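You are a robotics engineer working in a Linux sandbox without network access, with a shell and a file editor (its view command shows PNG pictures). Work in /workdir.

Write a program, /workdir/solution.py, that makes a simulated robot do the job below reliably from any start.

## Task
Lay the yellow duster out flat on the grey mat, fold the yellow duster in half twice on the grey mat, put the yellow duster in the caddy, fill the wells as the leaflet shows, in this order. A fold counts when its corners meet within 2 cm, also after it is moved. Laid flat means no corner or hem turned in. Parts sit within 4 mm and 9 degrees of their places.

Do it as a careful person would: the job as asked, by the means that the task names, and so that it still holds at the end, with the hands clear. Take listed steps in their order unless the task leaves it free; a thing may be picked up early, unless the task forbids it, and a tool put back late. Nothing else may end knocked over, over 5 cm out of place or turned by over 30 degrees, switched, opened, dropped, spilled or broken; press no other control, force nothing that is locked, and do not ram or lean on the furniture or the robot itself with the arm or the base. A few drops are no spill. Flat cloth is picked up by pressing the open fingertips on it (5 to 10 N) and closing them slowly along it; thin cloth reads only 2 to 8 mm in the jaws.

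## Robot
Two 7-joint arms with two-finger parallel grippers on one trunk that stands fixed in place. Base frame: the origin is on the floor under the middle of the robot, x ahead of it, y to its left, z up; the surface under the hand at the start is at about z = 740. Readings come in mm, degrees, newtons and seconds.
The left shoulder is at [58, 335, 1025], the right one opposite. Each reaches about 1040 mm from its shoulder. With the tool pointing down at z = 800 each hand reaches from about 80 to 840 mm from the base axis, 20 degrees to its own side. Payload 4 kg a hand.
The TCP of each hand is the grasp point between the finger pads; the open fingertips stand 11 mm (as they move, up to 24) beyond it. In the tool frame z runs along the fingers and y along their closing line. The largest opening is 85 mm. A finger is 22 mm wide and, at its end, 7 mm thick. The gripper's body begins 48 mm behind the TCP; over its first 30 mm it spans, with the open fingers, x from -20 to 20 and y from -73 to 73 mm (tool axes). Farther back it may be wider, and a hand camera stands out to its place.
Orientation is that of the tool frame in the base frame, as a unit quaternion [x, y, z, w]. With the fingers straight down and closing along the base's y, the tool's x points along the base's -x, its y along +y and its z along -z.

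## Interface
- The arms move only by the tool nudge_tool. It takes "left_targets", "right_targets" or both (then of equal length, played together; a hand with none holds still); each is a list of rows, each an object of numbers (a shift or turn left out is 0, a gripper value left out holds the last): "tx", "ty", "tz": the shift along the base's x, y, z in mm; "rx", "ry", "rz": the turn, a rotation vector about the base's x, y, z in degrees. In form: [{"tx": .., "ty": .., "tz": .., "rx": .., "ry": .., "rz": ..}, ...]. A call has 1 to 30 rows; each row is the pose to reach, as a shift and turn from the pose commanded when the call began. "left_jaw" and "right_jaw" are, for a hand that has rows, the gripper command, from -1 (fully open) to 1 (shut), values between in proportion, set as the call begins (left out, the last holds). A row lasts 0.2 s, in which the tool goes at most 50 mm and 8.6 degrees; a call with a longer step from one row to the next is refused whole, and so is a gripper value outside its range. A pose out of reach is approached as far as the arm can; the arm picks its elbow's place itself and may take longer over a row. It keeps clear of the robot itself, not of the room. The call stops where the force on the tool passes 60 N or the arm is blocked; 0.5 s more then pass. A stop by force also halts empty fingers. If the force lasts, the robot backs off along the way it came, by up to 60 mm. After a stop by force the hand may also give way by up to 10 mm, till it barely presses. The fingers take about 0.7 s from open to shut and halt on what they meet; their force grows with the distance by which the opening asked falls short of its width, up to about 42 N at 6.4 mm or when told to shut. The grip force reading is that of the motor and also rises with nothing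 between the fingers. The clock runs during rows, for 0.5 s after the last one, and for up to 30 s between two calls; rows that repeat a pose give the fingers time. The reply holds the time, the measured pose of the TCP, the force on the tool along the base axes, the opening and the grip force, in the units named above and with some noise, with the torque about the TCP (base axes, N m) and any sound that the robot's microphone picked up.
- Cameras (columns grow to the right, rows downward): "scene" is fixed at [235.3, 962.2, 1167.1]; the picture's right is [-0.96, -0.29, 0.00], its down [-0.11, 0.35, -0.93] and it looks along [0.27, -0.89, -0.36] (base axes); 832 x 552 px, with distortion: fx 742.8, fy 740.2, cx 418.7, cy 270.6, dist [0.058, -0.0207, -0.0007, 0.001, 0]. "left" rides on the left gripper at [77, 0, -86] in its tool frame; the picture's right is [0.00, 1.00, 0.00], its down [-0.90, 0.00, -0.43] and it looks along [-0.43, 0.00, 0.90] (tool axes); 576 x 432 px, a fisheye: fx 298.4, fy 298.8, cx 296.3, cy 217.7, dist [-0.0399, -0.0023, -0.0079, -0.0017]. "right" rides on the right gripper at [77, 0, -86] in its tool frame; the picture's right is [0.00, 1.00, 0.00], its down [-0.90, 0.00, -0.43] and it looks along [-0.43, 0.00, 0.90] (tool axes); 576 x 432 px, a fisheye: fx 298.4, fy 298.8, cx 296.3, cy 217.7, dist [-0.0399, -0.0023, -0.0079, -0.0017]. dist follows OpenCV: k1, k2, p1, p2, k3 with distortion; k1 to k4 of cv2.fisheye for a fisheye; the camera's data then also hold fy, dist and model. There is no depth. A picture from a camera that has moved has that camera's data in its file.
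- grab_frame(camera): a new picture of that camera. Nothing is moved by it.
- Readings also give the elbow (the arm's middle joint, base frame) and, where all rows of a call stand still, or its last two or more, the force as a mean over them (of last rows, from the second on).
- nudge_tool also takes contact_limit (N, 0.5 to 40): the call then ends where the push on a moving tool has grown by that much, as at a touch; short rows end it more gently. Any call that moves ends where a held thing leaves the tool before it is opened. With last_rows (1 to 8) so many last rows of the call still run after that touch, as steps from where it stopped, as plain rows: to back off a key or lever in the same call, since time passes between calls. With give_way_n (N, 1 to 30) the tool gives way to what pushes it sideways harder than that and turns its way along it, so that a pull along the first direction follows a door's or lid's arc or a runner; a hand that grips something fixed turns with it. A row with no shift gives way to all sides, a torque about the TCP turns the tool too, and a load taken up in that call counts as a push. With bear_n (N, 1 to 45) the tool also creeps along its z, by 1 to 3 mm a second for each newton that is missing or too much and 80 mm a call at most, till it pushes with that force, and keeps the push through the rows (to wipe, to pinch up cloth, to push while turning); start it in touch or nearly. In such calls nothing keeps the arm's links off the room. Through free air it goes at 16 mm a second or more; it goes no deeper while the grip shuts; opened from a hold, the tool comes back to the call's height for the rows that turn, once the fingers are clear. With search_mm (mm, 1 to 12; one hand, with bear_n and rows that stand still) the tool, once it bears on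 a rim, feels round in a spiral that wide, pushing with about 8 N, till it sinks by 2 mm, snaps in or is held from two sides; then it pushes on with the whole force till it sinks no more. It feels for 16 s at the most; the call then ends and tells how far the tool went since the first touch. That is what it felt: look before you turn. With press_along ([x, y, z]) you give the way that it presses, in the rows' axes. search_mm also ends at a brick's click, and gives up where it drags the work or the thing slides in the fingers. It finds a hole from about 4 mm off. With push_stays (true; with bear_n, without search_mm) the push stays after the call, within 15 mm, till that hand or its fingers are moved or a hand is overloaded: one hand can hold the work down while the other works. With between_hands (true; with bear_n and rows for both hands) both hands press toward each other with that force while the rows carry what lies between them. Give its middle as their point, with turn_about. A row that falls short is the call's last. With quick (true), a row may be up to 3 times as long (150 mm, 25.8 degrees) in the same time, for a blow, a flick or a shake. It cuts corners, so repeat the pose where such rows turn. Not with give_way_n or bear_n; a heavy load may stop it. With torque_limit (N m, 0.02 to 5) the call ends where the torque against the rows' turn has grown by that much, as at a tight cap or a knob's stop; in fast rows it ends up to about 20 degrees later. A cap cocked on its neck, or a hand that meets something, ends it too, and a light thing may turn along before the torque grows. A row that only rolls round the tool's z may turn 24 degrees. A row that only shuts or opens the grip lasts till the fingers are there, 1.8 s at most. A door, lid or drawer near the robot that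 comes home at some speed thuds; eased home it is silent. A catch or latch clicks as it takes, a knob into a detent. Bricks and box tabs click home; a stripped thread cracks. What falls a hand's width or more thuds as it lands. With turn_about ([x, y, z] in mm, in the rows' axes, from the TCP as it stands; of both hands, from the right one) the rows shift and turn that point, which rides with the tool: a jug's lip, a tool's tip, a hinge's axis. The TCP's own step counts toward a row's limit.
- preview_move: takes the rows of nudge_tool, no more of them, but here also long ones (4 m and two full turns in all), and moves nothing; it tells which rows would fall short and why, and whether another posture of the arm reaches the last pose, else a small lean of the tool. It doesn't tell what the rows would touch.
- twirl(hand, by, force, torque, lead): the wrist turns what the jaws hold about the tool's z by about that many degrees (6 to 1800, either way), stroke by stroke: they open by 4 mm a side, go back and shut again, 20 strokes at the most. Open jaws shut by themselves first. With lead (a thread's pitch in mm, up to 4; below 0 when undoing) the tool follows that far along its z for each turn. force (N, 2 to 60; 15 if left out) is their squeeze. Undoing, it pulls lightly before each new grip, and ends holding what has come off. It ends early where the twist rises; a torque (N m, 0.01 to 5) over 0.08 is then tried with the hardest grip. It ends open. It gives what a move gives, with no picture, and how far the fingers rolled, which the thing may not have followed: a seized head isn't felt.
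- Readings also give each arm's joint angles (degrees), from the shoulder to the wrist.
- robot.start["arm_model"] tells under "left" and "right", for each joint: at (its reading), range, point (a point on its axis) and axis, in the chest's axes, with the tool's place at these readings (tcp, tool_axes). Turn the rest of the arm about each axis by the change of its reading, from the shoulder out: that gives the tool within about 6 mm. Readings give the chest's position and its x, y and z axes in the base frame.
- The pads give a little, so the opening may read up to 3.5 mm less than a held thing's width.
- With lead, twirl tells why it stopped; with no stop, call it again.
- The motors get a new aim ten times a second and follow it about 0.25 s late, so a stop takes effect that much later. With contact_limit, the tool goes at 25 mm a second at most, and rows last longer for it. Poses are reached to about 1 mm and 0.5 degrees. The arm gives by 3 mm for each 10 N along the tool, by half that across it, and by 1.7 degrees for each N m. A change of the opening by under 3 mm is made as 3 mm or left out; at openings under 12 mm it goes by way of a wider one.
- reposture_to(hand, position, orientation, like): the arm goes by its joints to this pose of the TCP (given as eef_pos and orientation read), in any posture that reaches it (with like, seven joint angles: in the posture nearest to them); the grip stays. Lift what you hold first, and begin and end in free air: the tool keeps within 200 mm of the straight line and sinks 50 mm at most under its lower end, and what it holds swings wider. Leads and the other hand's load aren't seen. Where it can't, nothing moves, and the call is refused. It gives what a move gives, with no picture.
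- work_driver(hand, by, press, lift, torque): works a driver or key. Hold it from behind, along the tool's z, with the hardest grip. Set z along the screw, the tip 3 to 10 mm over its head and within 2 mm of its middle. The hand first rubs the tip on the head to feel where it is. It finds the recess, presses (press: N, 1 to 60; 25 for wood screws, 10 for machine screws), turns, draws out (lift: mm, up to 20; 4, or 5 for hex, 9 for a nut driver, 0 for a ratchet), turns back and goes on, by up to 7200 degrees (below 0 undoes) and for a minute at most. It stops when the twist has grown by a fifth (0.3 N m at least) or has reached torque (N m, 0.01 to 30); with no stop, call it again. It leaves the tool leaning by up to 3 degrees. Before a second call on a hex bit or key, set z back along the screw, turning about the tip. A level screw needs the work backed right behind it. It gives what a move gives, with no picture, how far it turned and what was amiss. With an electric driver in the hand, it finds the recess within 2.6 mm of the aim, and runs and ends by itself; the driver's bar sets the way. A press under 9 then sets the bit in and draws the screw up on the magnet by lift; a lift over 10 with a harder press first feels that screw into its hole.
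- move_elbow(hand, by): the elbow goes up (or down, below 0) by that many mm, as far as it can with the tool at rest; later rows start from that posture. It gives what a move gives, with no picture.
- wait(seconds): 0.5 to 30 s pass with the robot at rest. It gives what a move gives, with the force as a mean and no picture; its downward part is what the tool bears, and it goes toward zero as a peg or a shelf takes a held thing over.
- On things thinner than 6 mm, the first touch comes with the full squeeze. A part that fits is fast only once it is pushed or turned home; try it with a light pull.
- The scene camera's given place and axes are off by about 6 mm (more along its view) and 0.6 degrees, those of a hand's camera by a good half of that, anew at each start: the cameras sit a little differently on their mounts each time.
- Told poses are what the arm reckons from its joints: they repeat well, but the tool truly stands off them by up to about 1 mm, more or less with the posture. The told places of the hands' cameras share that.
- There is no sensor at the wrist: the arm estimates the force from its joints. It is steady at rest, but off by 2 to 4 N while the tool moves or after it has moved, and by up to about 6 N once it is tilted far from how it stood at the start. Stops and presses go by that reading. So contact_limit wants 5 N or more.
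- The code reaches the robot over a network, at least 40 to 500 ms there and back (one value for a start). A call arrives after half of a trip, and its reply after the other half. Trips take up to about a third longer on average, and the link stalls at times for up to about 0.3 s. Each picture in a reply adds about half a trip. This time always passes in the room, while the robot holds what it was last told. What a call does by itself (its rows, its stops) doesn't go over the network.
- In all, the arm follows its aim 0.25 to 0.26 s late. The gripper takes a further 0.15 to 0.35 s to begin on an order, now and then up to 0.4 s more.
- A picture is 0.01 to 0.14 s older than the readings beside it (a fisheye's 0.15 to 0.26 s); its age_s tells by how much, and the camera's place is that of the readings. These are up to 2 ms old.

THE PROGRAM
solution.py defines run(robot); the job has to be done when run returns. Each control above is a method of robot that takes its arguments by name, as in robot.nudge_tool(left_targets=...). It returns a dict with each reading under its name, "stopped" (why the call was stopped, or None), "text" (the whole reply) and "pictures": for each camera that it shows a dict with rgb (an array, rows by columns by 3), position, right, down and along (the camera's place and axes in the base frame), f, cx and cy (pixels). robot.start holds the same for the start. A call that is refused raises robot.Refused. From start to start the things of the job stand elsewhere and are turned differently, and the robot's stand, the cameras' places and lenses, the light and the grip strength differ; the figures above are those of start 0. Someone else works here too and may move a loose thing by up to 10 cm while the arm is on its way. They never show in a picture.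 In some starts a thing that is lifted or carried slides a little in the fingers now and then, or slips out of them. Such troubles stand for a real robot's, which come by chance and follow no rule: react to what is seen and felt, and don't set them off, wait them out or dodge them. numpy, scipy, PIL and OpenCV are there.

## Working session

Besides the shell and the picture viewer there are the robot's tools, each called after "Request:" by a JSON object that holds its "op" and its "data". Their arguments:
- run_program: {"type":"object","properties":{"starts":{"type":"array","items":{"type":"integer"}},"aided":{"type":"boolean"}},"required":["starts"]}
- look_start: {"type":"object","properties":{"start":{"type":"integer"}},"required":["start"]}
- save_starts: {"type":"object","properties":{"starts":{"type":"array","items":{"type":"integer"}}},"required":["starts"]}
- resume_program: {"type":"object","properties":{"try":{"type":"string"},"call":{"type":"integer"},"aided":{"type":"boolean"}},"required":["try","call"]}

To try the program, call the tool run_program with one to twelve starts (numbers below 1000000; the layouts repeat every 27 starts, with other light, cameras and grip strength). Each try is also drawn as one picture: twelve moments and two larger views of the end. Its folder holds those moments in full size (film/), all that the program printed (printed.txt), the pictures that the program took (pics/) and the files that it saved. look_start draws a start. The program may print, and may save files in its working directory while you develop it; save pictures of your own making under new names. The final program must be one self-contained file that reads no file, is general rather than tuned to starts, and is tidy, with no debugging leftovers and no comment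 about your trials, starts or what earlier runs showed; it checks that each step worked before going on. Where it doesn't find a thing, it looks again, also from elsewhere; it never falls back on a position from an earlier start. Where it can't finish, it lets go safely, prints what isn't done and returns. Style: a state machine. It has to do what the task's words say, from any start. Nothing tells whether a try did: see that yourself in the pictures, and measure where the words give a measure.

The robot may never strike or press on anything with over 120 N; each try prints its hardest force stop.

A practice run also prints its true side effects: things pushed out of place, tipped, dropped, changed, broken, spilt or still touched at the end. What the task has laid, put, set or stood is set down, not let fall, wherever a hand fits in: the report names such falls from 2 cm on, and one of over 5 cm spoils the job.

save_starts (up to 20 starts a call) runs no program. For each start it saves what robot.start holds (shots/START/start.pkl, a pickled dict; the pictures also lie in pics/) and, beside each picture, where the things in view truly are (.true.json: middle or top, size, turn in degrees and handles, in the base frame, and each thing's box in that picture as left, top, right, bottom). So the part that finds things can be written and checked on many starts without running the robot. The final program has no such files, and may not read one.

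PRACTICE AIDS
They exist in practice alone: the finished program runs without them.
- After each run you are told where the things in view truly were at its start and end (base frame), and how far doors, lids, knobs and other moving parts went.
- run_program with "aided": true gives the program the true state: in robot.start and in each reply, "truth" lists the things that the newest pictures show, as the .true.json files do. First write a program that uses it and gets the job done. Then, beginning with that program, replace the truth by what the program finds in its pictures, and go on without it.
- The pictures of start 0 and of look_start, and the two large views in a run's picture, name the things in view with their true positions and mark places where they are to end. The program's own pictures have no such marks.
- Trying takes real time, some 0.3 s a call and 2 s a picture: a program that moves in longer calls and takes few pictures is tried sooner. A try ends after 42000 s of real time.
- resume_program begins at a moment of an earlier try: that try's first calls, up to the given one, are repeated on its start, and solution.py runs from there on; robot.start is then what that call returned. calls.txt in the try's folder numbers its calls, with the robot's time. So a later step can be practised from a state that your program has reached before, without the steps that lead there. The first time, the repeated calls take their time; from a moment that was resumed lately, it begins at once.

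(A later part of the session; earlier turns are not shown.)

```bash
cd /workdir; cat src/a_geometry.py src/b_robot.py
```

```text
"""Lay out and fold the duster, put it in the caddy, then fill the caddy's wells.

Units are mm, degrees and newtons, in the robot's base frame unless a Frame is named.
A pose is a pair: the place of the TCP and the tool's rotation matrix.
"""
import itertools
import time
from dataclasses import dataclass

import cv2
import numpy as np
from scipy.ndimage import gaussian_filter1d
from scipy.optimize import least_squares
from scipy.spatial.transform import Rotation

LEFT, RIGHT = HANDS = ("left", "right")
OTHER = {LEFT: RIGHT, RIGHT: LEFT}
UP = np.array([0.0, 0.0, 1.0])
FINGERS_DOWN = np.diag([-1.0, 1.0, -1.0])
TABLE_Z = 740.0


class Setback(Exception):
    """A step did not have the result it should have."""


# ---------------------------------------------------------------- geometry

def norm(v):
    return np.linalg.norm(v, axis=-1)


def unit(v):
    v = np.asarray(v, float)
    return v / np.maximum(norm(v), 1e-9)[..., None]


def level(v):
    return np.asarray(v, float) * [1, 1, 0]


def wrap(angle, low=-180.0):
    return (angle - low) % 360 + low


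def heading(v):
    return np.degrees(np.arctan2(v[1], v[0]))


def toward(angle):
    return np.array([np.cos(np.radians(angle)), np.sin(np.radians(angle)), 0.0])


def turn(rotvec):
    """Rotation matrix of a rotation vector in degrees."""
    return cv2.Rodrigues(np.radians(np.asarray(rotvec, float)))[0]


def rotvec(matrix):
    return Rotation.from_matrix(matrix).as_rotvec(degrees=True)


def attitude(yaw, lean=(0.0, 0.0, 0.0)):
    """Tool rotation: yaw about the vertical, then the fingers lean along a level vector of degrees."""
    return turn(np.cross(lean, UP)) @ turn(UP * yaw) @ FINGERS_DOWN


def yaw_and_lean(tool):
    lean = unit(level(tool[:, 2])) * np.degrees(np.arccos(np.clip(-tool[2, 2], -1, 1)))
    return heading(-(turn(np.cross(UP, lean)) @ tool)[:, 0]), lean


def raised(pose, by):
    return pose[0] + UP * by, pose[1]


def at_least(pose, z):
    return raised(pose, max(z - pose[0][2], 0))


class Frame:
    """A level frame on the table."""

    def __init__(self, origin, yaw):
        self.origin, self.yaw = np.array(origin, float), float(yaw)
        self.ex, self.ey = toward(yaw), toward(yaw + 90)
        self.axes = np.array([self.ex, self.ey, UP])

    def at(self, x, y, z=0.0):
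        return self.origin + x * self.ex + y * self.ey + z * UP

    def world(self, points):
        return self.origin + np.asarray(points, float) @ self.axes

    def local(self, points):
        return (np.asarray(points, float) - self.origin) @ self.axes.T

    def tool(self, yaw, lean_x=0.0, lean_y=0.0):
        return attitude(self.yaw + yaw, lean_x * self.ex + lean_y * self.ey)
# ---------------------------------------------------------------- gripper and cameras

CAMERA_AT = np.array([77.0, 0.0, -86.0])
CAMERA_AXES = turn([0, -25.5, 0]) @ turn([0, 0, 90])
CLEAR_SIGHT = np.array([-0.26, 0.0, 0.966])
TABLE_TINT = np.array([-0.41, -0.05])


def tip_length(opening):
    """How far the fingertips stand beyond the TCP."""
    return np.interp(opening, [0, 25, 35, 45, 60, 85], [24.2, 24, 23.1, 22, 18.8, 11])


def tips_on(point, tool, opening):
    """The pose that has the fingertips' lowest edge at the point."""
    return point - tool[:, 2] * tip_length(opening) + tool[:, 0] * np.clip(8 * tool[2, 0], -1, 1) * 11, tool


def tips_at(point, tool, opening=0.0):
    """The pose that has the middle between the fingertips at the point."""
    return point - tool[:, 2] * tip_length(opening), tool


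def finger_boxes(opening):
    """The fingers, their links and the palm as boxes in the tool frame: lowest and highest corner."""
    pad, tip = opening / 2, tip_length(opening)
    side = np.array([[[-11, pad, tip - 9], [11, pad + 7, tip]],
                     [[-11, pad, tip - 37], [11, pad + 14, tip - 9]],
                     [[-20, min(pad, 22), -48], [20, pad + 13, tip - 36]],
                     [[-14, pad, -48], [14, min(pad + 36, 73), tip - 36]],
                     [[-14, pad, -48], [14, min(pad + 54, 73), tip - 54]]])
    return np.concatenate([side, side * [1, -1, 1], [[[-20, -73, -92], [20, 73, -48]]]])


class Camera:
    """What has been learnt about a hand's camera: its mount error and its colour cast."""

    def __init__(self):
        self.mount, self.gains = np.zeros(6), np.ones(3, np.float32)

    def balance(self, views):
        """Set the gains so that the table, the greenest wide thing in view, gets its proper tint."""
        tints = np.concatenate([view.tint[view.clear & (view.rgb[..., 1] > 60)][::7] for view in views])
        green = np.array([np.percentile(tints[:, 0], 6), TABLE_TINT[1]])
        for radius in (0.2, 0.12, 0.08, 0.08):
            green = np.median(tints[norm(tints - green) < radius], axis=0)
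        self.gains[::2] *= np.exp(TABLE_TINT - green)
        for view in views:
            view.develop()


class View:
    """A picture of a hand's camera, with the pose and the opening of that hand."""

    def __init__(self, picture, camera, pose, opening):
        self.raw, self.camera, self.opening = picture["rgb"], camera, opening
        self.focal = np.array([picture["f"], picture["fy"]])
        self.centre = np.array([picture["cx"], picture["cy"]])
        self.dist = np.array(picture["dist"], float)
        u, _, vt = np.linalg.svd(np.array([picture[k] for k in ("right", "down", "along")]).T + pose[1] @ CAMERA_AXES / 2)
        self.told_place, self.told_axes = (picture["position"] + pose[0] + pose[1] @ CAMERA_AT) / 2, u @ vt
        tool = self.told_axes @ CAMERA_AXES.T
        self.pose = self.told_place - tool @ CAMERA_AT, tool
        self.develop()

    def develop(self):
        """Balanced colours, their tint (logs of red and blue over green) and the pixels clear of the hand."""
        self.rgb = (np.float32(self.raw) + 8) * self.camera.gains - 8
        logs = np.log(cv2.GaussianBlur(self.rgb, (0, 0), 0.8) + 8)
        self.tint = logs[..., ::2] - logs[..., 1:2]
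        hidden = np.full(self.rgb.shape[:2], 1, np.uint8)
        cv2.circle(hidden, tuple(int(v) for v in self.centre), int(self.focal[0] * 0.97), 0, -1)
        for box in finger_boxes(self.opening):
            corners = self.pose[0] + np.array(list(itertools.product(*box.T))) @ self.pose[1].T
            cv2.fillConvexPoly(hidden, cv2.convexHull(np.int32(self.project(corners))), 1)
        hidden[:2] = hidden[-2:] = 1
        self.clear = cv2.dilate(hidden, np.ones((7, 7), np.uint8)) == 0

    def placed(self, mount=None):
        mount = self.camera.mount if mount is None else mount
        return self.told_place + self.told_axes @ mount[:3], self.told_axes @ turn(mount[3:])

    def bent(self, angle):
        k, a2 = self.dist, angle * angle
        return angle * (1 + a2 * (k[0] + a2 * (k[1] + a2 * (k[2] + a2 * k[3]))))

    def project(self, points):
        place, axes = self.placed()
        q = (np.asarray(points, float) - place) @ axes
        radius = np.hypot(q[..., 0], q[..., 1]) + 1e-9
        angle = np.arctan2(radius, q[..., 2])
        spread = np.where(angle < 1.25, self.bent(angle), angle) / radius
        return q[..., :2] * spread[..., None] * self.focal + self.centre

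    def rays(self, pixels, mount=None):
        q = (np.asarray(pixels, float) - self.centre) / self.focal
        radius = norm(q) + 1e-9
        angle = radius.copy()
        for _ in range(6):
            angle += radius - self.bent(angle)
        place, axes = self.placed(mount)
        rays = np.concatenate([q * (np.sin(angle) / radius)[..., None], np.cos(angle)[..., None]], -1)
        return place, rays @ axes.T

    def ground(self, pixels, z, mount=None):
        """Where the pixels' rays meet the level z."""
        place, rays = self.rays(pixels, mount)
        return place + rays * ((z - place[2]) / np.minimum(rays[..., 2], -1e-3))[..., None]

    def sample(self, points, *images):
        """For each image its values at the pixels of the points; zero outside the picture."""
        pixels = np.float32(self.project(points))
        grid = pixels.reshape(len(pixels), -1, 2)
        return [cv2.remap(np.float32(image), grid, None, cv2.INTER_LINEAR).reshape(pixels.shape[:-1] + image.shape[2:])
                for image in images]


# ---------------------------------------------------------------- arms

TRAVEL_Z, VAULT_Z = TABLE_Z + 140, TABLE_Z + 230


class Arm:
    """Closed-form joint angles of an arm, to judge reach and to choose a posture."""

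    def __init__(self, start, hand):
        model = start["arm_model"][hand]
        points, axes = np.array(model["point"], float), unit(model["axis"])
        tcp, self.tool = np.array(model["tcp"], float), np.array(model["tool_axes"], float).T
        for i in range(6, -1, -1):
            back = turn(-axes[i] * model["at"][i])
            points[i:], tcp = (points[i:] - points[i]) @ back.T + points[i], back @ (tcp - points[i]) + points[i]
            axes[i:], self.tool = axes[i:] @ back.T, back @ self.tool
        self.signs, self.ranges = np.sign(axes.sum(1)), np.array(model["range"], float)
        self.shoulder = points[1] + start["chest position"]
        self.upper, self.fore, self.hand = np.diff([*points[1::2, 2], tcp[2]])

    def reach(self, pose):
        """From the shoulder to the wrist."""
        return pose[0] - self.hand * pose[1][:, 2] - self.shoulder

    def limbs(self, pose):
        """The upper arm, the forearm and the hand as vectors, with the elbow up."""
        reach = self.reach(pose)
        way, span = unit(reach), np.clip(norm(reach), 150, self.upper + self.fore - 0.1)
        along = (self.upper ** 2 + span ** 2 - self.fore ** 2) / (2 * span)
        upper = way * along + unit(UP - way * way[2]) * np.sqrt(self.upper ** 2 - along ** 2)
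        return np.array([upper, way * span - upper, pose[1][:, 2] * self.hand])

    def spine(self, pose):
        """Points along the arm's middle, down to the gripper."""
        return self.shoulder + np.cumsum(np.repeat(self.limbs(pose) / 12, 12, axis=0), axis=0)[:-6]

    def joints(self, pose):
        angles, frame = [], np.eye(3)
        for limb in self.limbs(pose):
            x, y, z = frame.T @ unit(limb)
            swing, bend = np.degrees([np.arctan2(y, x), np.arccos(np.clip(z, -1, 1))])
            if len(angles) == 4 and abs(swing) > 90:
                swing, bend = wrap(swing + 180), -bend
            frame = frame @ turn(UP * swing) @ turn([0, bend, 0])
            angles += [swing, bend]
        return np.array(angles + [heading((frame.T @ pose[1] @ self.tool.T)[:, 0])]) * self.signs

    def slack(self, pose):
        """Degrees left to the nearest limit; a stretched arm counts as one."""
        joints = self.joints(pose)
        return min(np.min(joints - self.ranges[:, 0]), np.min(self.ranges[:, 1] - joints), joints[3] - 20)

    def round_shoulder(self, path):
        """The path, bent outward where the wrist would come too near to the shoulder."""
        reaches = level([self.reach(pose) for pose in path])
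        outward = np.maximum(min(*norm(reaches[[0, -1]]), 300) - norm(reaches), 0)
        return [(place + by, tool) for (place, tool), by in zip(path, unit(reaches) * outward[:, None])]

    def wound_yaw(self, pose, joints=None):
        """The pose's yaw, counted on through whole turns as the wrist has to make them."""
        cut = heading(self.reach(pose))
        if joints is not None:
            angles = np.array(joints) * self.signs
            cut -= angles[6] + angles[4] * np.cos(np.radians(angles[5]))
        return wrap(yaw_and_lean(pose[1])[0], cut)


class Rig:
    """The robot, with its latest readings and moves given as poses."""

    def __init__(self, robot):
        self.robot, self.reading = robot, robot.start
        self.arms = {hand: Arm(robot.start, hand) for hand in HANDS}
        self.cameras = {hand: Camera() for hand in HANDS}

    def call(self, control, **arguments):
        try:
            self.reading = getattr(self.robot, control)(**arguments)
        except self.robot.Refused as refusal:
            raise Setback(f"{control} was refused: {refusal}") from None
        return self.reading["stopped"]

    def pose(self, hand):
        return (np.array(self.reading[hand + "_eef_pos"], float),
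                Rotation.from_quat(self.reading[hand + "_orientation"]).as_matrix())

    def opening(self, hand):
        return self.reading[hand + "_width"]

    def squeeze(self, hand):
        return self.reading[hand + "_grip_force"]

    def force(self, hand):
        return np.array(self.reading[hand + "_wrist_force"], float)

    def view(self, hand, picture):
        return View(picture, self.cameras[hand], self.pose(hand), self.opening(hand))

    def look(self, hand):
        time.sleep(0.4)
        return self.view(hand, self.robot.grab_frame(camera=hand)["pictures"][hand])

    def rows(self, hand, path):
        place, tool = self.pose(hand)
        rows, last = [], np.zeros(3)
        for point, rotation in path:
            spin = rotvec(rotation @ tool.T)
            last = spin - 360 * unit(spin) if norm(spin) > 90 and spin @ last < 0 else spin
            rows.append(dict(zip(("tx", "ty", "tz", "rx", "ry", "rz"), map(float, [*(point - place), *last]))))
        return rows

    def nudge(self, rows, jaws=None, **options):
        options.update({hand + "_targets": rows[hand] for hand in rows})
        options.update({hand + "_jaw": float(np.clip(1 - opening / 42.5, -1, 1)) for hand, opening in (jaws or {}).items()})
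        return self.call("nudge_tool", **options)

    def hold(self, hands, jaws=None, rows=1, **options):
        return self.nudge({hand: [{"tz": 0.0}] * rows for hand in hands}, jaws, **options)

    def paths(self, goals, step, swing, unwind):
        """Poses in small steps through each hand's goals, all hands reaching theirs together."""
        def state(hand, pose, last_yaw):
            yaw, lean = yaw_and_lean(pose[1])
            return np.r_[pose[0], lean, self.arms[hand].wound_yaw(pose) if unwind else wrap(yaw, last_yaw - 180)]

        def poses(hand, way, count):
            straight = [(s[:3], attitude(s[6], s[3:6])) for s in now[hand] + np.outer(np.arange(count + 1) / count, way)]
            return self.arms[hand].round_shoulder(straight) if unwind else straight

        def rows_needed(hand, way):
            path = poses(hand, way, 8)
            return 8 * max(max(norm(b[0] - a[0]) / step, norm(rotvec(b[1] @ a[1].T)) / swing) for a, b in zip(path, path[1:]))

        goals = {hand: goal if isinstance(goal, list) else [goal] for hand, goal in goals.items()}
        now, paths = {}, {hand: [] for hand in goals}
        for hand in goals:
            now[hand] = state(hand, self.pose(hand), 0)
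            now[hand][6] = self.arms[hand].wound_yaw(self.pose(hand), self.reading[hand + "_joint angles"])
        for leg in zip(*goals.values()):
            ways = {hand: state(hand, pose, now[hand][6]) - now[hand] for hand, pose in zip(goals, leg)}
            count = int(max(rows_needed(hand, way) for hand, way in ways.items())) + 1
            for hand, way in ways.items():
                paths[hand] += poses(hand, way, count)[1:]
                now[hand] = now[hand] + way
        return paths

    def miss(self, hand, pose):
        place, tool = self.pose(hand)
        return max(norm(place - pose[0]), 2 * norm(rotvec(tool @ pose[1].T)))

    def move(self, goals, jaws=None, step=40.0, swing=7.5, unwind=False, **options):
        """Move through the goals. Returns why the robot stopped, if it did."""
        paths = self.paths(goals, step, swing, unwind)
        for first in range(0, len(next(iter(paths.values()))), 30):
            parts = {hand: path[first:first + 30] for hand, path in paths.items()}
            stopped = self.nudge({hand: self.rows(hand, part) for hand, part in parts.items()}, jaws, **options)
            if stopped:
                return stopped
            jaws = None
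            if "bear_n" not in options and any(self.miss(hand, part[-1]) > 4 for hand, part in parts.items()):
                rest = self.paths({hand: part[-1] for hand, part in parts.items()}, step, swing, False)
                stopped = self.nudge({hand: self.rows(hand, path[:30]) for hand, path in rest.items()}, **options)
                if stopped or any(self.miss(hand, part[-1]) > 8 for hand, part in parts.items()):
                    return stopped or "out of reach"
        return None

    def shift(self, shifts, **options):
        return self.move({hand: (self.pose(hand)[0] + by, self.pose(hand)[1]) for hand, by in shifts.items()}, **options)

    def repose(self, hand, pose):
        """Go to the pose by the joints, into the posture with the elbow up."""
        return self.call("reposture_to", hand=hand, position=pose[0].tolist(), like=self.arms[hand].joints(pose).tolist(),
                         orientation=Rotation.from_matrix(pose[1]).as_quat().tolist())

    def go(self, goals, **options):
        stopped = self.move(goals, **options)
        if stopped:
            raise Setback(f"a move was stopped: {stopped}")

    def fly(self, goals, jaws=None, height=TRAVEL_Z):
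        """Go to the goals through free air: up, across and down."""
        legs = {hand: [at_least(self.pose(hand), height), at_least(goal, height), goal] for hand, goal in goals.items()}
        if self.move(legs, jaws, step=45, swing=8, unwind=True):
            for hand, goal in goals.items():
                if self.miss(hand, goal) > 8:
                    self.vault(hand, goal)
            self.go(goals, jaws=jaws)

    def vault(self, hand, goal):
        """Go over the goal by the joints, high above everything."""
        self.move({hand: at_least(self.pose(hand), VAULT_Z)})
        self.repose(hand, self.roomy(hand, [at_least(goal, VAULT_Z - less) for less in (0, 30, 60)], lambda pose: [pose]))

    def room(self, hand, pose, other=None):
        """The arm's slack at the pose. Nearness to the other arm, if its pose is given, counts as a limit."""
        slack = self.arms[hand].slack(pose)
        if other is None:
            return slack
        gap = norm(self.arms[hand].spine(pose)[:, None] - self.arms[OTHER[hand]].spine(other)).min()
        return min(slack, (gap - 100) / 3)

    def roomy(self, hand, choices, poses_of, slack=4.0, other=None):
        """The first choice whose poses leave the arm that much room, else the one that leaves most."""
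        def least(choice):
            return min(self.room(hand, pose, other) for pose in poses_of(choice))

        for choice in choices:
            if least(choice) >= slack:
                return choice
        return max(choices, key=least)

    def viewpoint(self, hand, target, yaw, distance, lean=(0.0, 0.0, 0.0)):
        """A pose in easy reach from which the camera has the target clear of the fingers."""
        outward = unit(level(target - self.arms[hand].shoulder))
        tools = [attitude(yaw + twist, lean + extra * outward) for extra, twist in
                 sorted(itertools.product(range(-20, 50, 5), range(-45, 46, 15)), key=lambda o: 3 * abs(o[0]) + abs(o[1]))]
        poses = [(target - tool @ (distance * CLEAR_SIGHT + CAMERA_AT), tool) for tool in tools]
        return self.roomy(hand, poses, lambda pose: [pose], 15)

    def look_at(self, hand, target, yaw, distance, lean=(0.0, 0.0, 0.0)):
        self.fly({hand: self.viewpoint(hand, target, yaw, distance, lean)})
        return self.look(hand)
```

```bash
cd /workdir; cat src/c_mat.py src/d_duster.py src/e_fit.py src/e_things.py src/f_caddy.py
```

```text
# ---------------------------------------------------------------- seeing the mat

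MAT_HALF, MAT_SEEN_HALF, MAT_Z = 180.0, 179.3, TABLE_Z + 4
SIDES = np.array([[1.0, 0, 0], [0, 1, 0], [-1, 0, 0], [0, -1, 0]])


def is_table(tint):
    return (tint[..., 0] < -0.27) & (np.abs(tint[..., 1] + 0.05) < 0.14)


def is_mat(tint):
    return (np.abs(tint[..., 0] + 0.05) < 0.11) & (tint[..., 1] > 0.03)


def is_yellow(tint):
    return (tint[..., 1] < -0.33) & (np.abs(tint[..., 0] - 0.15) < 0.2)


def grid(frame, xs, ys, z=0.0):
    return frame.world(np.stack(np.meshgrid(xs, ys, [z], indexing="ij"), -1)[:, :, 0])


def find_edges(view, points, normals, inside, outside, reach):
    """Search along the normals for a change from one tint to another.

    Returns which points have such an edge, and the pixels of these edges.
    """
    steps = np.arange(-reach - 6, reach + 6.1, 0.5)
    rgb, tint, clear = view.sample(points[:, None] + normals[:, None] * steps[:, None], view.rgb, view.tint, view.clear)
    inner, outer = inside(tint) & (clear > 0.99), outside(tint) & (clear > 0.99)
    found, places = np.zeros(len(points), bool), []
    for i in range(len(points)):
        match = np.convolve(inner[i], np.r_[np.zeros(17), np.ones(8)], "valid") * np.convolve(outer[i], np.r_[np.ones(8), np.zeros(17)], "valid")
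        if match.max() < 56:
            continue
        best = np.flatnonzero(match == match.max())
        k = int(np.median(best[np.abs(best - best[np.abs(best - len(match) / 2).argmin()]) < 12])) + 12
        before, after = rgb[i, k - 12:k - 7].mean(0), rgb[i, k + 8:k + 13].mean(0)
        share = (rgb[i, k - 7:k + 8] - after) @ (before - after) / max((before - after) @ (before - after), 1.0)
        found[i] = True
        places.append(points[i] + normals[i] * (steps[k - 7] - 0.25 + 0.5 * np.clip(share, -0.15, 1.15).sum()))
    return found, view.project(np.reshape(places, (-1, 3)))


def guess_mat(views):
    """The best place for a grey square with green table around it, or None."""
    best, cell = (0.45, None), 5.0
    xs, ys = np.arange(100, 1000, cell), np.arange(-600, 500, cell)
    for yaw in range(-44, 45, 4):
        frame = Frame([0, 0, MAT_Z], yaw)
        grey, green = np.zeros((2, len(xs), len(ys)), np.float32)
        for view in views:
            tint, clear = view.sample(grid(frame, xs, ys), view.tint, view.clear)
            grey, green = np.maximum(grey, is_mat(tint) * clear), np.maximum(green, is_table(tint) * clear)
        size = int(2 * MAT_HALF / cell) + 1
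        inner, outer = ((size + k, size + k) for k in (-2, 6))
        ring = cv2.boxFilter(green, -1, outer, normalize=False) - cv2.boxFilter(green, -1, (size, size), normalize=False)
        score = (cv2.blur(grey - 3 * green, inner) + 2 * ring / (outer[0] ** 2 - size ** 2)) / 3
        i, j = np.unravel_index(score.argmax(), score.shape)
        if score[i, j] > best[0]:
            best = score[i, j], Frame(frame.at(xs[i], ys[j]), yaw)
    return best[1]


def mat_edges(view, mat, reach):
    """The mat's outline in the view: pixels, their height, and the outward direction in the mat's frame."""
    along = np.linspace(-165, 165, 23)
    sides = np.repeat(SIDES, len(along), 0)
    points = sides * MAT_HALF + np.cross(UP, sides) * np.tile(along, 4)[:, None]
    points[sides @ mat.local(view.placed()[0]) > MAT_HALF, 2] = TABLE_Z - MAT_Z
    found, pixels = find_edges(view, mat.world(points), sides @ mat.axes, is_mat, is_table, reach)
    return pixels, points[found, 2] + MAT_Z, sides[found]


def pad_edges(view):
    """The borders of the open fingers' dark pads: pixels, and for each a point, the way and the inward side in the tool frame."""
    lines = [([x, y, z], UP, [-np.sign(x), 0, 0]) for x in (13.5, -10.2) for y in (-42.25, 42.25) for z in range(4, -21, -6)]
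    lines += [([x, y, 10.2], SIDES[0], -UP) for x in range(-4, 9, 3) for y in (-42.25, 42.25)]
    points, ways, inward = (np.array(part, float) for part in zip(*lines))
    pixels, ahead, within = (view.project(view.pose[0] + (points + by) @ view.pose[1].T) for by in (0, ways, inward))
    along = unit(ahead - pixels)
    across = along[:, ::-1] * [1, -1]
    across *= np.sign(((pixels - within) * across).sum(1))[:, None]
    steps, grey = np.arange(-9, 9.1, 0.25), view.rgb.mean(2)
    profiles = sum(cv2.remap(grey, np.float32((pixels + k * along)[:, None] + across[:, None] * steps[:, None]), None, cv2.INTER_LINEAR)
                   for k in range(-3, 4)) / 7
    slope = gaussian_filter1d(profiles, 3, axis=1, order=1)
    peaks = (slope[:, 1:-1] > np.maximum(slope[:, :-2], 1.0)) & (slope[:, 1:-1] >= slope[:, 2:])
    pixels += across * steps[peaks.argmax(1) + 1, None]
    return [part[peaks.any(1)] for part in (pixels, points, ways, inward)]


def pad_gaps(view, edges, mount):
    pixels, points, ways, inward = edges
    place, rays = view.rays(pixels, mount)
    normals = unit(np.cross(rays @ view.pose[1], ways))
    return ((points - (place - view.pose[0]) @ view.pose[1]) * normals).sum(1) * np.sign((normals * inward).sum(1))


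def robust(gaps):
    """Residuals in which outliers count for little."""
    return gaps / (1 + gaps ** 2) ** 0.4


def fit_mat(views, mat, cameras=()):
    """Fit the mat's frame to its outline in the views; with it the given cameras' mounts, from views with open fingers."""
    spread = np.tile([2.5, 2.5, 4.0, 0.25, 0.25, 0.25], len(cameras))
    for reach, with_pads in ((16, False), (5, True)):
        edges = [mat_edges(view, mat, reach) for view in views]
        pads = [(view, pad_edges(view)) for view in views if with_pads and view.camera in cameras]
        counts = (np.concatenate([edge[2] for edge in edges]) @ SIDES.T > 0.5).sum(0)
        if min(counts[0] + counts[2], counts[1] + counts[3]) < 6:
            raise Setback("the mat's edges are not in view")

        def misfit(x):
            frame, mounts = Frame([x[0], x[1], MAT_Z], x[2]), dict(zip(cameras, x[3:].reshape(-1, 6)))
            gaps = [3 * pad_gaps(view, pad, mounts[view.camera]) for view, pad in pads]
            for view, (pixels, z, sides) in zip(views, edges):
                points = view.ground(pixels, z, mounts.get(view.camera))
                gaps.append(((frame.local(points) * sides).sum(1) - MAT_SEEN_HALF) * 400 / norm(points - view.told_place))
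            return np.r_[robust(np.concatenate(gaps)), x[3:] / spread]

        x = least_squares(misfit, np.concatenate([mat.origin[:2], [mat.yaw]] + [camera.mount for camera in cameras])).x
        mat = Frame([x[0], x[1], MAT_Z], x[2])
        for camera, mount in zip(cameras, x[3:].reshape(-1, 6)):
            camera.mount = mount
    return mat
# ---------------------------------------------------------------- seeing the duster

DUSTER = 302.0


class Patch:
    """The largest yellow patch on a level of a frame, seen from above. Its points are in that frame."""

    def __init__(self, views, frame, xs, ys, z=1.0):
        xs, ys = np.arange(*xs, 1.0), np.arange(*ys, 1.0)
        cells = grid(frame, xs, ys, z)
        yellow, known = np.zeros((2, len(xs), len(ys)), bool)
        for view in views:
            tint, raw, clear = view.sample(cells, view.tint, view.raw, view.clear)
            glaring = (raw[..., :2].min(-1) > 245) & (raw[..., 2] < 225)
            yellow |= (is_yellow(tint) | glaring) & (clear > 0.99) & ~known
            known |= clear > 0.99
        known[[0, -1]] = known[:, [0, -1]] = False
        solid = cv2.morphologyEx(np.uint8(yellow), cv2.MORPH_OPEN, np.ones((3, 3), np.uint8))
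        contours = cv2.findContours(solid, cv2.RETR_EXTERNAL, cv2.CHAIN_APPROX_NONE)[0]
        contour = max(contours, key=cv2.contourArea, default=None)
        if contour is None or cv2.contourArea(contour) < 1500:
            raise Setback("the duster is not in view")
        j, i = contour[:, 0].T
        self.frame, self.area = frame, cv2.contourArea(contour)
        self.outline = np.c_[xs[i], ys[j], np.full(len(i), z)]
        self.is_edge = cv2.erode(np.uint8(known), np.ones((5, 5), np.uint8))[i, j] > 0
        self.edge = self.outline[self.is_edge]
        centre, size, angle = cv2.minAreaRect(np.float32(self.outline[:, :2]))
        self.centre, self.yaw = np.array([*centre, z]), wrap(2 * 2 * angle) / 4
        self.size = np.ptp(self.outline @ toward(self.yaw)), np.ptp(self.outline @ toward(self.yaw + 90))

    def corner(self, angle):
        """The corner that points toward the angle, or None where it is hidden."""
        way = toward(angle)
        tip = (self.outline @ way).argmax()
        if not self.is_edge[norm(self.outline - self.outline[tip]) < 6].all():
            return None
        return self.outline[tip] + 1.5 * way

    def corners(self, yaw=None):
        """Far right, far left, near left and near right."""
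        yaw = self.yaw if yaw is None else yaw
        return [self.corner(yaw + angle) for angle in (-45, 45, 135, 225)]

    def extent(self, angle, low, high):
        """How far the edge lies toward the angle, in the band from low to high across it."""
        along, across = self.outline @ toward(angle), self.outline @ np.abs(toward(angle + 90))
        ends = []
        for middle in np.arange(low, high + 1, 2.0):
            band = np.flatnonzero(np.abs(across - middle) < 1)
            if len(band) and self.is_edge[band[along[band].argmax()]]:
                ends.append(along[band].max() + 0.5)
        if len(ends) < 3:
            raise Setback("an edge of the duster is hidden")
        return float(np.median(ends))

    def span(self, angle, low, high):
        return self.extent(angle, low, high) + self.extent(angle + 180, low, high)

    def hollows(self, corners):
        """For the side after each corner, how far the outline falls back behind the line to the next corner."""
        depths = []
        for first, second in zip(corners, np.roll(corners, -1, 0)):
            x, y, _ = Frame(first, heading(second - first)).local(self.edge).T
            beside = (x > 20) & (x < norm(second - first) - 20) & (y < np.minimum(x, norm(second - first) - x))
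            depths.append(np.percentile(y[beside], 95) if beside.any() else 0.0)
        return np.array(depths)
# ---------------------------------------------------------------- fitting models to views

CHANCE = np.random.default_rng(0)


def ramp(value, low, high):
    return np.clip((value - low) / (high - low), 0, 1)


def hue_likeness(tint, typical, spread):
    """How much a tint is the typical one, which light may have made paler."""
    hue = np.degrees(np.arctan2(tint[..., 1], tint[..., 0]))
    return np.exp(-(wrap(hue - heading(typical)) / spread) ** 4) * ramp(norm(tint), 0.2, 0.38)


def grey_likeness(tint, typical, spread):
    return np.exp(-(norm(tint - np.float32(typical)) / spread) ** 2)


COLOURS = {
    "red": lambda tint, light: hue_likeness(tint, (0.76, 0.05), 22),
    "blue": lambda tint, light: hue_likeness(tint, (-0.32, 0.48), 25),
    "green": lambda tint, light: hue_likeness(tint, (-0.50, -0.34), 16),
    "orange": lambda tint, light: hue_likeness(tint, (0.44, -0.44), 18),
    "gold": lambda tint, light: hue_likeness(tint, (0.14, -0.50), 15),
    "wood": lambda tint, light: grey_likeness(tint, (0.13, -0.18), 0.14),
    "table": lambda tint, light: grey_likeness(tint, TABLE_TINT, 0.15),
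    "black": lambda tint, light: grey_likeness(tint, (-0.02, 0.07), 0.2) * ramp(light, -0.05, -0.35),
    "silver": lambda tint, light: grey_likeness(tint, (-0.03, 0.09), 0.09) * ramp(light, -0.35, -0.05) * ramp(light, 0.9, 0.35),
    "white": lambda tint, light: grey_likeness(tint, (0.0, 0.02), 0.13) * ramp(light, -0.2, 0.2),
}


class Evidence:
    """What a view says about points: their colour, and whether an edge runs through them."""

    def __init__(self, view):
        self.view, self.place, self.maps = view, view.placed()[0], {}
        table = is_table(view.tint) & view.clear
        brightness = np.median(view.rgb[table if table.sum() > 2000 else view.clear, 1]) + 8
        self.light = np.log((cv2.blur(view.rgb.mean(2), (3, 3)) + 8) / brightness)
        self.image = np.dstack([cv2.GaussianBlur(view.rgb, (0, 0), 0.7) / brightness, view.clear]).astype(np.float32)

    def colour(self, name, points):
        """The likeness to the colour, and whether the points are in clear sight."""
        if name not in self.maps:
            self.maps[name] = np.dstack([COLOURS[name](self.view.tint, self.light), self.view.clear]).astype(np.float32)
        values = self.view.sample(points, self.maps[name])[0]
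        return values[..., 0], values[..., 1] > 0.99

    def edge(self, points, ways, width):
        """The contrast across lines through the points, from 0 to 1, and whether they are in clear sight."""
        across = unit(np.cross(ways, points - self.place)) * (width + norm(points - self.place)[..., None] / 400)
        first, second = (self.view.sample(points + sign * across, self.image)[0] for sign in (1, -1))
        contrast = norm(first[..., :3] - second[..., :3])
        return contrast / (contrast + 0.3), np.minimum(first[..., 3], second[..., 3]) > 0.99


def pooled(findings):
    """The mean of values over their points in clear sight, in all views; lower where few are."""
    values, clear = (np.concatenate(part, axis=-1) for part in zip(*findings))
    return (values * clear).sum(-1) / (clear.sum(-1) + 0.1 * clear.shape[-1])


def climb(score, guesses, spread, settle=lambda guesses: guesses, scales=(4, 3, 2, 1.5, 1, 0.7, 0.5, 0.3), tries=40):
    """Improve each guess by random steps that shrink. Returns the best one and its score.

    The score takes rows of guesses and the width, in mm, over which edges are to be felt.
    """
    for scale in scales:
        steps = CHANCE.normal(size=(len(guesses), tries, len(spread))) * spread * scale
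        steps *= CHANCE.uniform(0.2, 1, (len(guesses), tries, 1)) * (np.arange(tries) > 0)[:, None]
        trials = settle((guesses[:, None] + steps).reshape(-1, len(spread)))
        scores = score(trials, scale / 2).reshape(len(guesses), tries)
        order = np.argsort(-scores.max(1))[:max(2 * len(guesses) // 3, 1)]
        guesses = trials.reshape(len(guesses), tries, -1)[order, scores.argmax(1)[order]]
    return guesses[0], scores.max()


def distinct(guesses, scores, count, spread):
    """The best guesses that differ from each other by the spread."""
    chosen = []
    while len(chosen) < count and scores.max() > -1:
        chosen.append(guesses[scores.argmax()])
        scores = np.where(norm((guesses - chosen[-1]) / spread) < 1, -1, scores)
    return np.array(chosen)
# ---------------------------------------------------------------- the bottles

@dataclass(frozen=True)
class Kind:
    """A bottle's colours, its radius, and the heights of its shoulder, its neck, its cap's rim and its top."""
    name: str
    colour: str
    cap: str
    radius: float
    shoulder: float
    neck: float
    rim: float
    height: float


PAINT, GLUE, DAUBER = (15.0, 56, 62, 74, 74), (17.0, 56, 62, 74, 92), (11.0, 46, 46, 56, 60)
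CAP_RADIUS, MIDDLE = 9.8, 28.0

# In the order of the leaflet's steps and wells.
KINDS = [Kind("silver paint", "silver", "white", *PAINT), Kind("gold paint", "gold", "white", *PAINT),
         Kind("black paint", "black", "white", *PAINT), Kind("glue", "white", "orange", *GLUE),
         *(Kind(colour + " dauber", colour, "white", *DAUBER) for colour in ("red", "blue", "green", "orange"))]


class Bottle:
    """A bottle at a place. Its guess is the point MIDDLE above its foot, then its axis from foot to cap."""

    def __init__(self, kind, guess, score=1.0):
        self.kind, self.guess, self.score = kind, np.array(guess, float), score
        self.middle, self.axis = self.guess[:3], self.guess[3:]

    @classmethod
    def standing(cls, kind, foot):
        return cls(kind, np.r_[foot + UP * MIDDLE, UP])

    def at(self, height):
        return self.middle + np.multiply.outer(np.subtract(height, MIDDLE), self.axis)

    def gap(self, other):
        return norm(self.at([0, 60]) - other.at([0, 60])).max()

    def balls(self):
        """Middles and radii of balls that fill it."""
        kind = self.kind
        heights = np.r_[np.linspace(0.6 * kind.radius, kind.neck - 0.6 * kind.radius, 8), kind.rim - 6, kind.height - 5]
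        return np.c_[self.at(heights), [kind.radius] * 8 + [CAP_RADIUS, 6]]
# ---------------------------------------------------------------- seeing the caddy and the leaflet

CADDY_Z, CADDY_DEPTH = TABLE_Z + 30, 24.0
CADDY_HALF, BAY_X, BAY_HALF = (155.0, 103.0), -49.0, (100.0, 97.0)
WELL_ROWS, WELL_PITCH, WELL_PLAY = (127.8, 76.0), 47.75, 2.0
LEAFLET_HALF, LEAFLET_SLOPE = 210.0, np.array([193.0, 0.0, 265.0])


def line(start, end, step):
    """Points along a line, and its direction at each."""
    start, end = np.array(start, float), np.array(end, float)
    count = int(norm(end - start) / step) + 1
    return np.c_[start + (end - start) * ((np.arange(count) + 0.5) / count)[:, None], np.tile(unit(end - start), (count, 1))]


def rectangle(x, half, step, z=0.0):
    corners = [[x + half[0] * i, half[1] * j, z] for i, j in ((1, 1), (-1, 1), (-1, -1), (1, -1))]
    return np.concatenate([line(corners[k - 1], corners[k], step) for k in range(4)])


def well_place(kind):
    """The middle of the well's mouth in the caddy's frame. The wells are filled from the left, back row first."""
    row, column = divmod(KINDS.index(kind), 4)
    return np.array([WELL_ROWS[row], (1.5 - column) * WELL_PITCH, 0.0])


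def fit_frame(views, z, lines, patches, guesses):
    """Fit a level frame at the height z, given guesses of its x, y and yaw. Returns it with its score.

    In that frame there are edges along the lines, and each patch of points has, or has not, a colour.
    """
    def score(guesses, width):
        cos, sin = np.cos(np.radians(guesses[:, 2:])), np.sin(np.radians(guesses[:, 2:]))

        def turned(v):
            return np.stack(np.broadcast_arrays(cos * v[:, 0] - sin * v[:, 1], sin * v[:, 0] + cos * v[:, 1], v[:, 2]), -1)

        origins = np.c_[guesses[:, :2], np.full(len(guesses), z)][:, None]
        total = pooled([view.edge(origins + turned(lines[:, :3]), turned(lines[:, 3:]), width) for view in views])
        for points, colour, wanted in patches:
            findings = [view.colour(colour, origins + turned(points)) for view in views]
            total = total * np.sqrt(pooled([(value if wanted else 1 - value, clear) for value, clear in findings]))
        return total

    spread = np.array([1, 1, 0.4])
    best, value = climb(score, distinct(guesses, score(guesses, 5), 12, 15 * spread), spread, scales=(10, 7, 5, 3, 2, 1, 0.6, 0.3))
    return Frame([*best[:2], z], best[2]), value


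def guesses_round(frame, reach, swing, count):
    return np.r_[frame.origin[:2], frame.yaw] + CHANCE.uniform(-1, 1, (count, 3)) * [reach, reach, swing]


def fit_caddy(views, guesses, empty=KINDS):
    """The frame at the middle of the caddy's top, with x toward the wells."""
    ways = np.array([toward(angle) for angle in range(18, 360, 36)])
    rims = [np.c_[well_place(kind) + ways * (kind.radius + WELL_PLAY), np.cross(UP, ways)] for kind in empty]
    lines = np.concatenate([rectangle(0, CADDY_HALF, 20), rectangle(BAY_X, BAY_HALF, 30), *rims])
    plate = np.array([[x, y * WELL_PITCH, 0] for x in (58, 100, 147) for y in range(-2, 3)])
    around = rectangle(0, np.add(CADDY_HALF, 15), 60, TABLE_Z - CADDY_Z)[:, :3]
    return fit_frame(views, CADDY_Z, lines, [(plate, "wood", True), (around, "wood", False)], guesses)


def leaflet_edges(step):
    right, left = np.outer([-1, 1], [0, LEAFLET_HALF, 0])
    return np.concatenate([line(right, left, step), line(left, left + LEAFLET_SLOPE, step), line(right, right + LEAFLET_SLOPE, step)])


def fit_leaflet(views, guesses):
    """The frame at the middle of the leaflet's lower edge, with x the way that it leans."""
    foot = line([0, -LEAFLET_HALF, 0], [0, LEAFLET_HALF, 0], 25)[:, :3]
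    face = np.concatenate([foot + LEAFLET_SLOPE * share for share in (0.03, 0.2)])
    around = np.concatenate([foot - [10, 0, 0], [[x, y * (LEAFLET_HALF + 12), 0] for x in (-10, 0, 10) for y in (-1, 1)]])
    return fit_frame(views, TABLE_Z, leaflet_edges(20), [(face, "table", False), (around, "table", True)], guesses)
```

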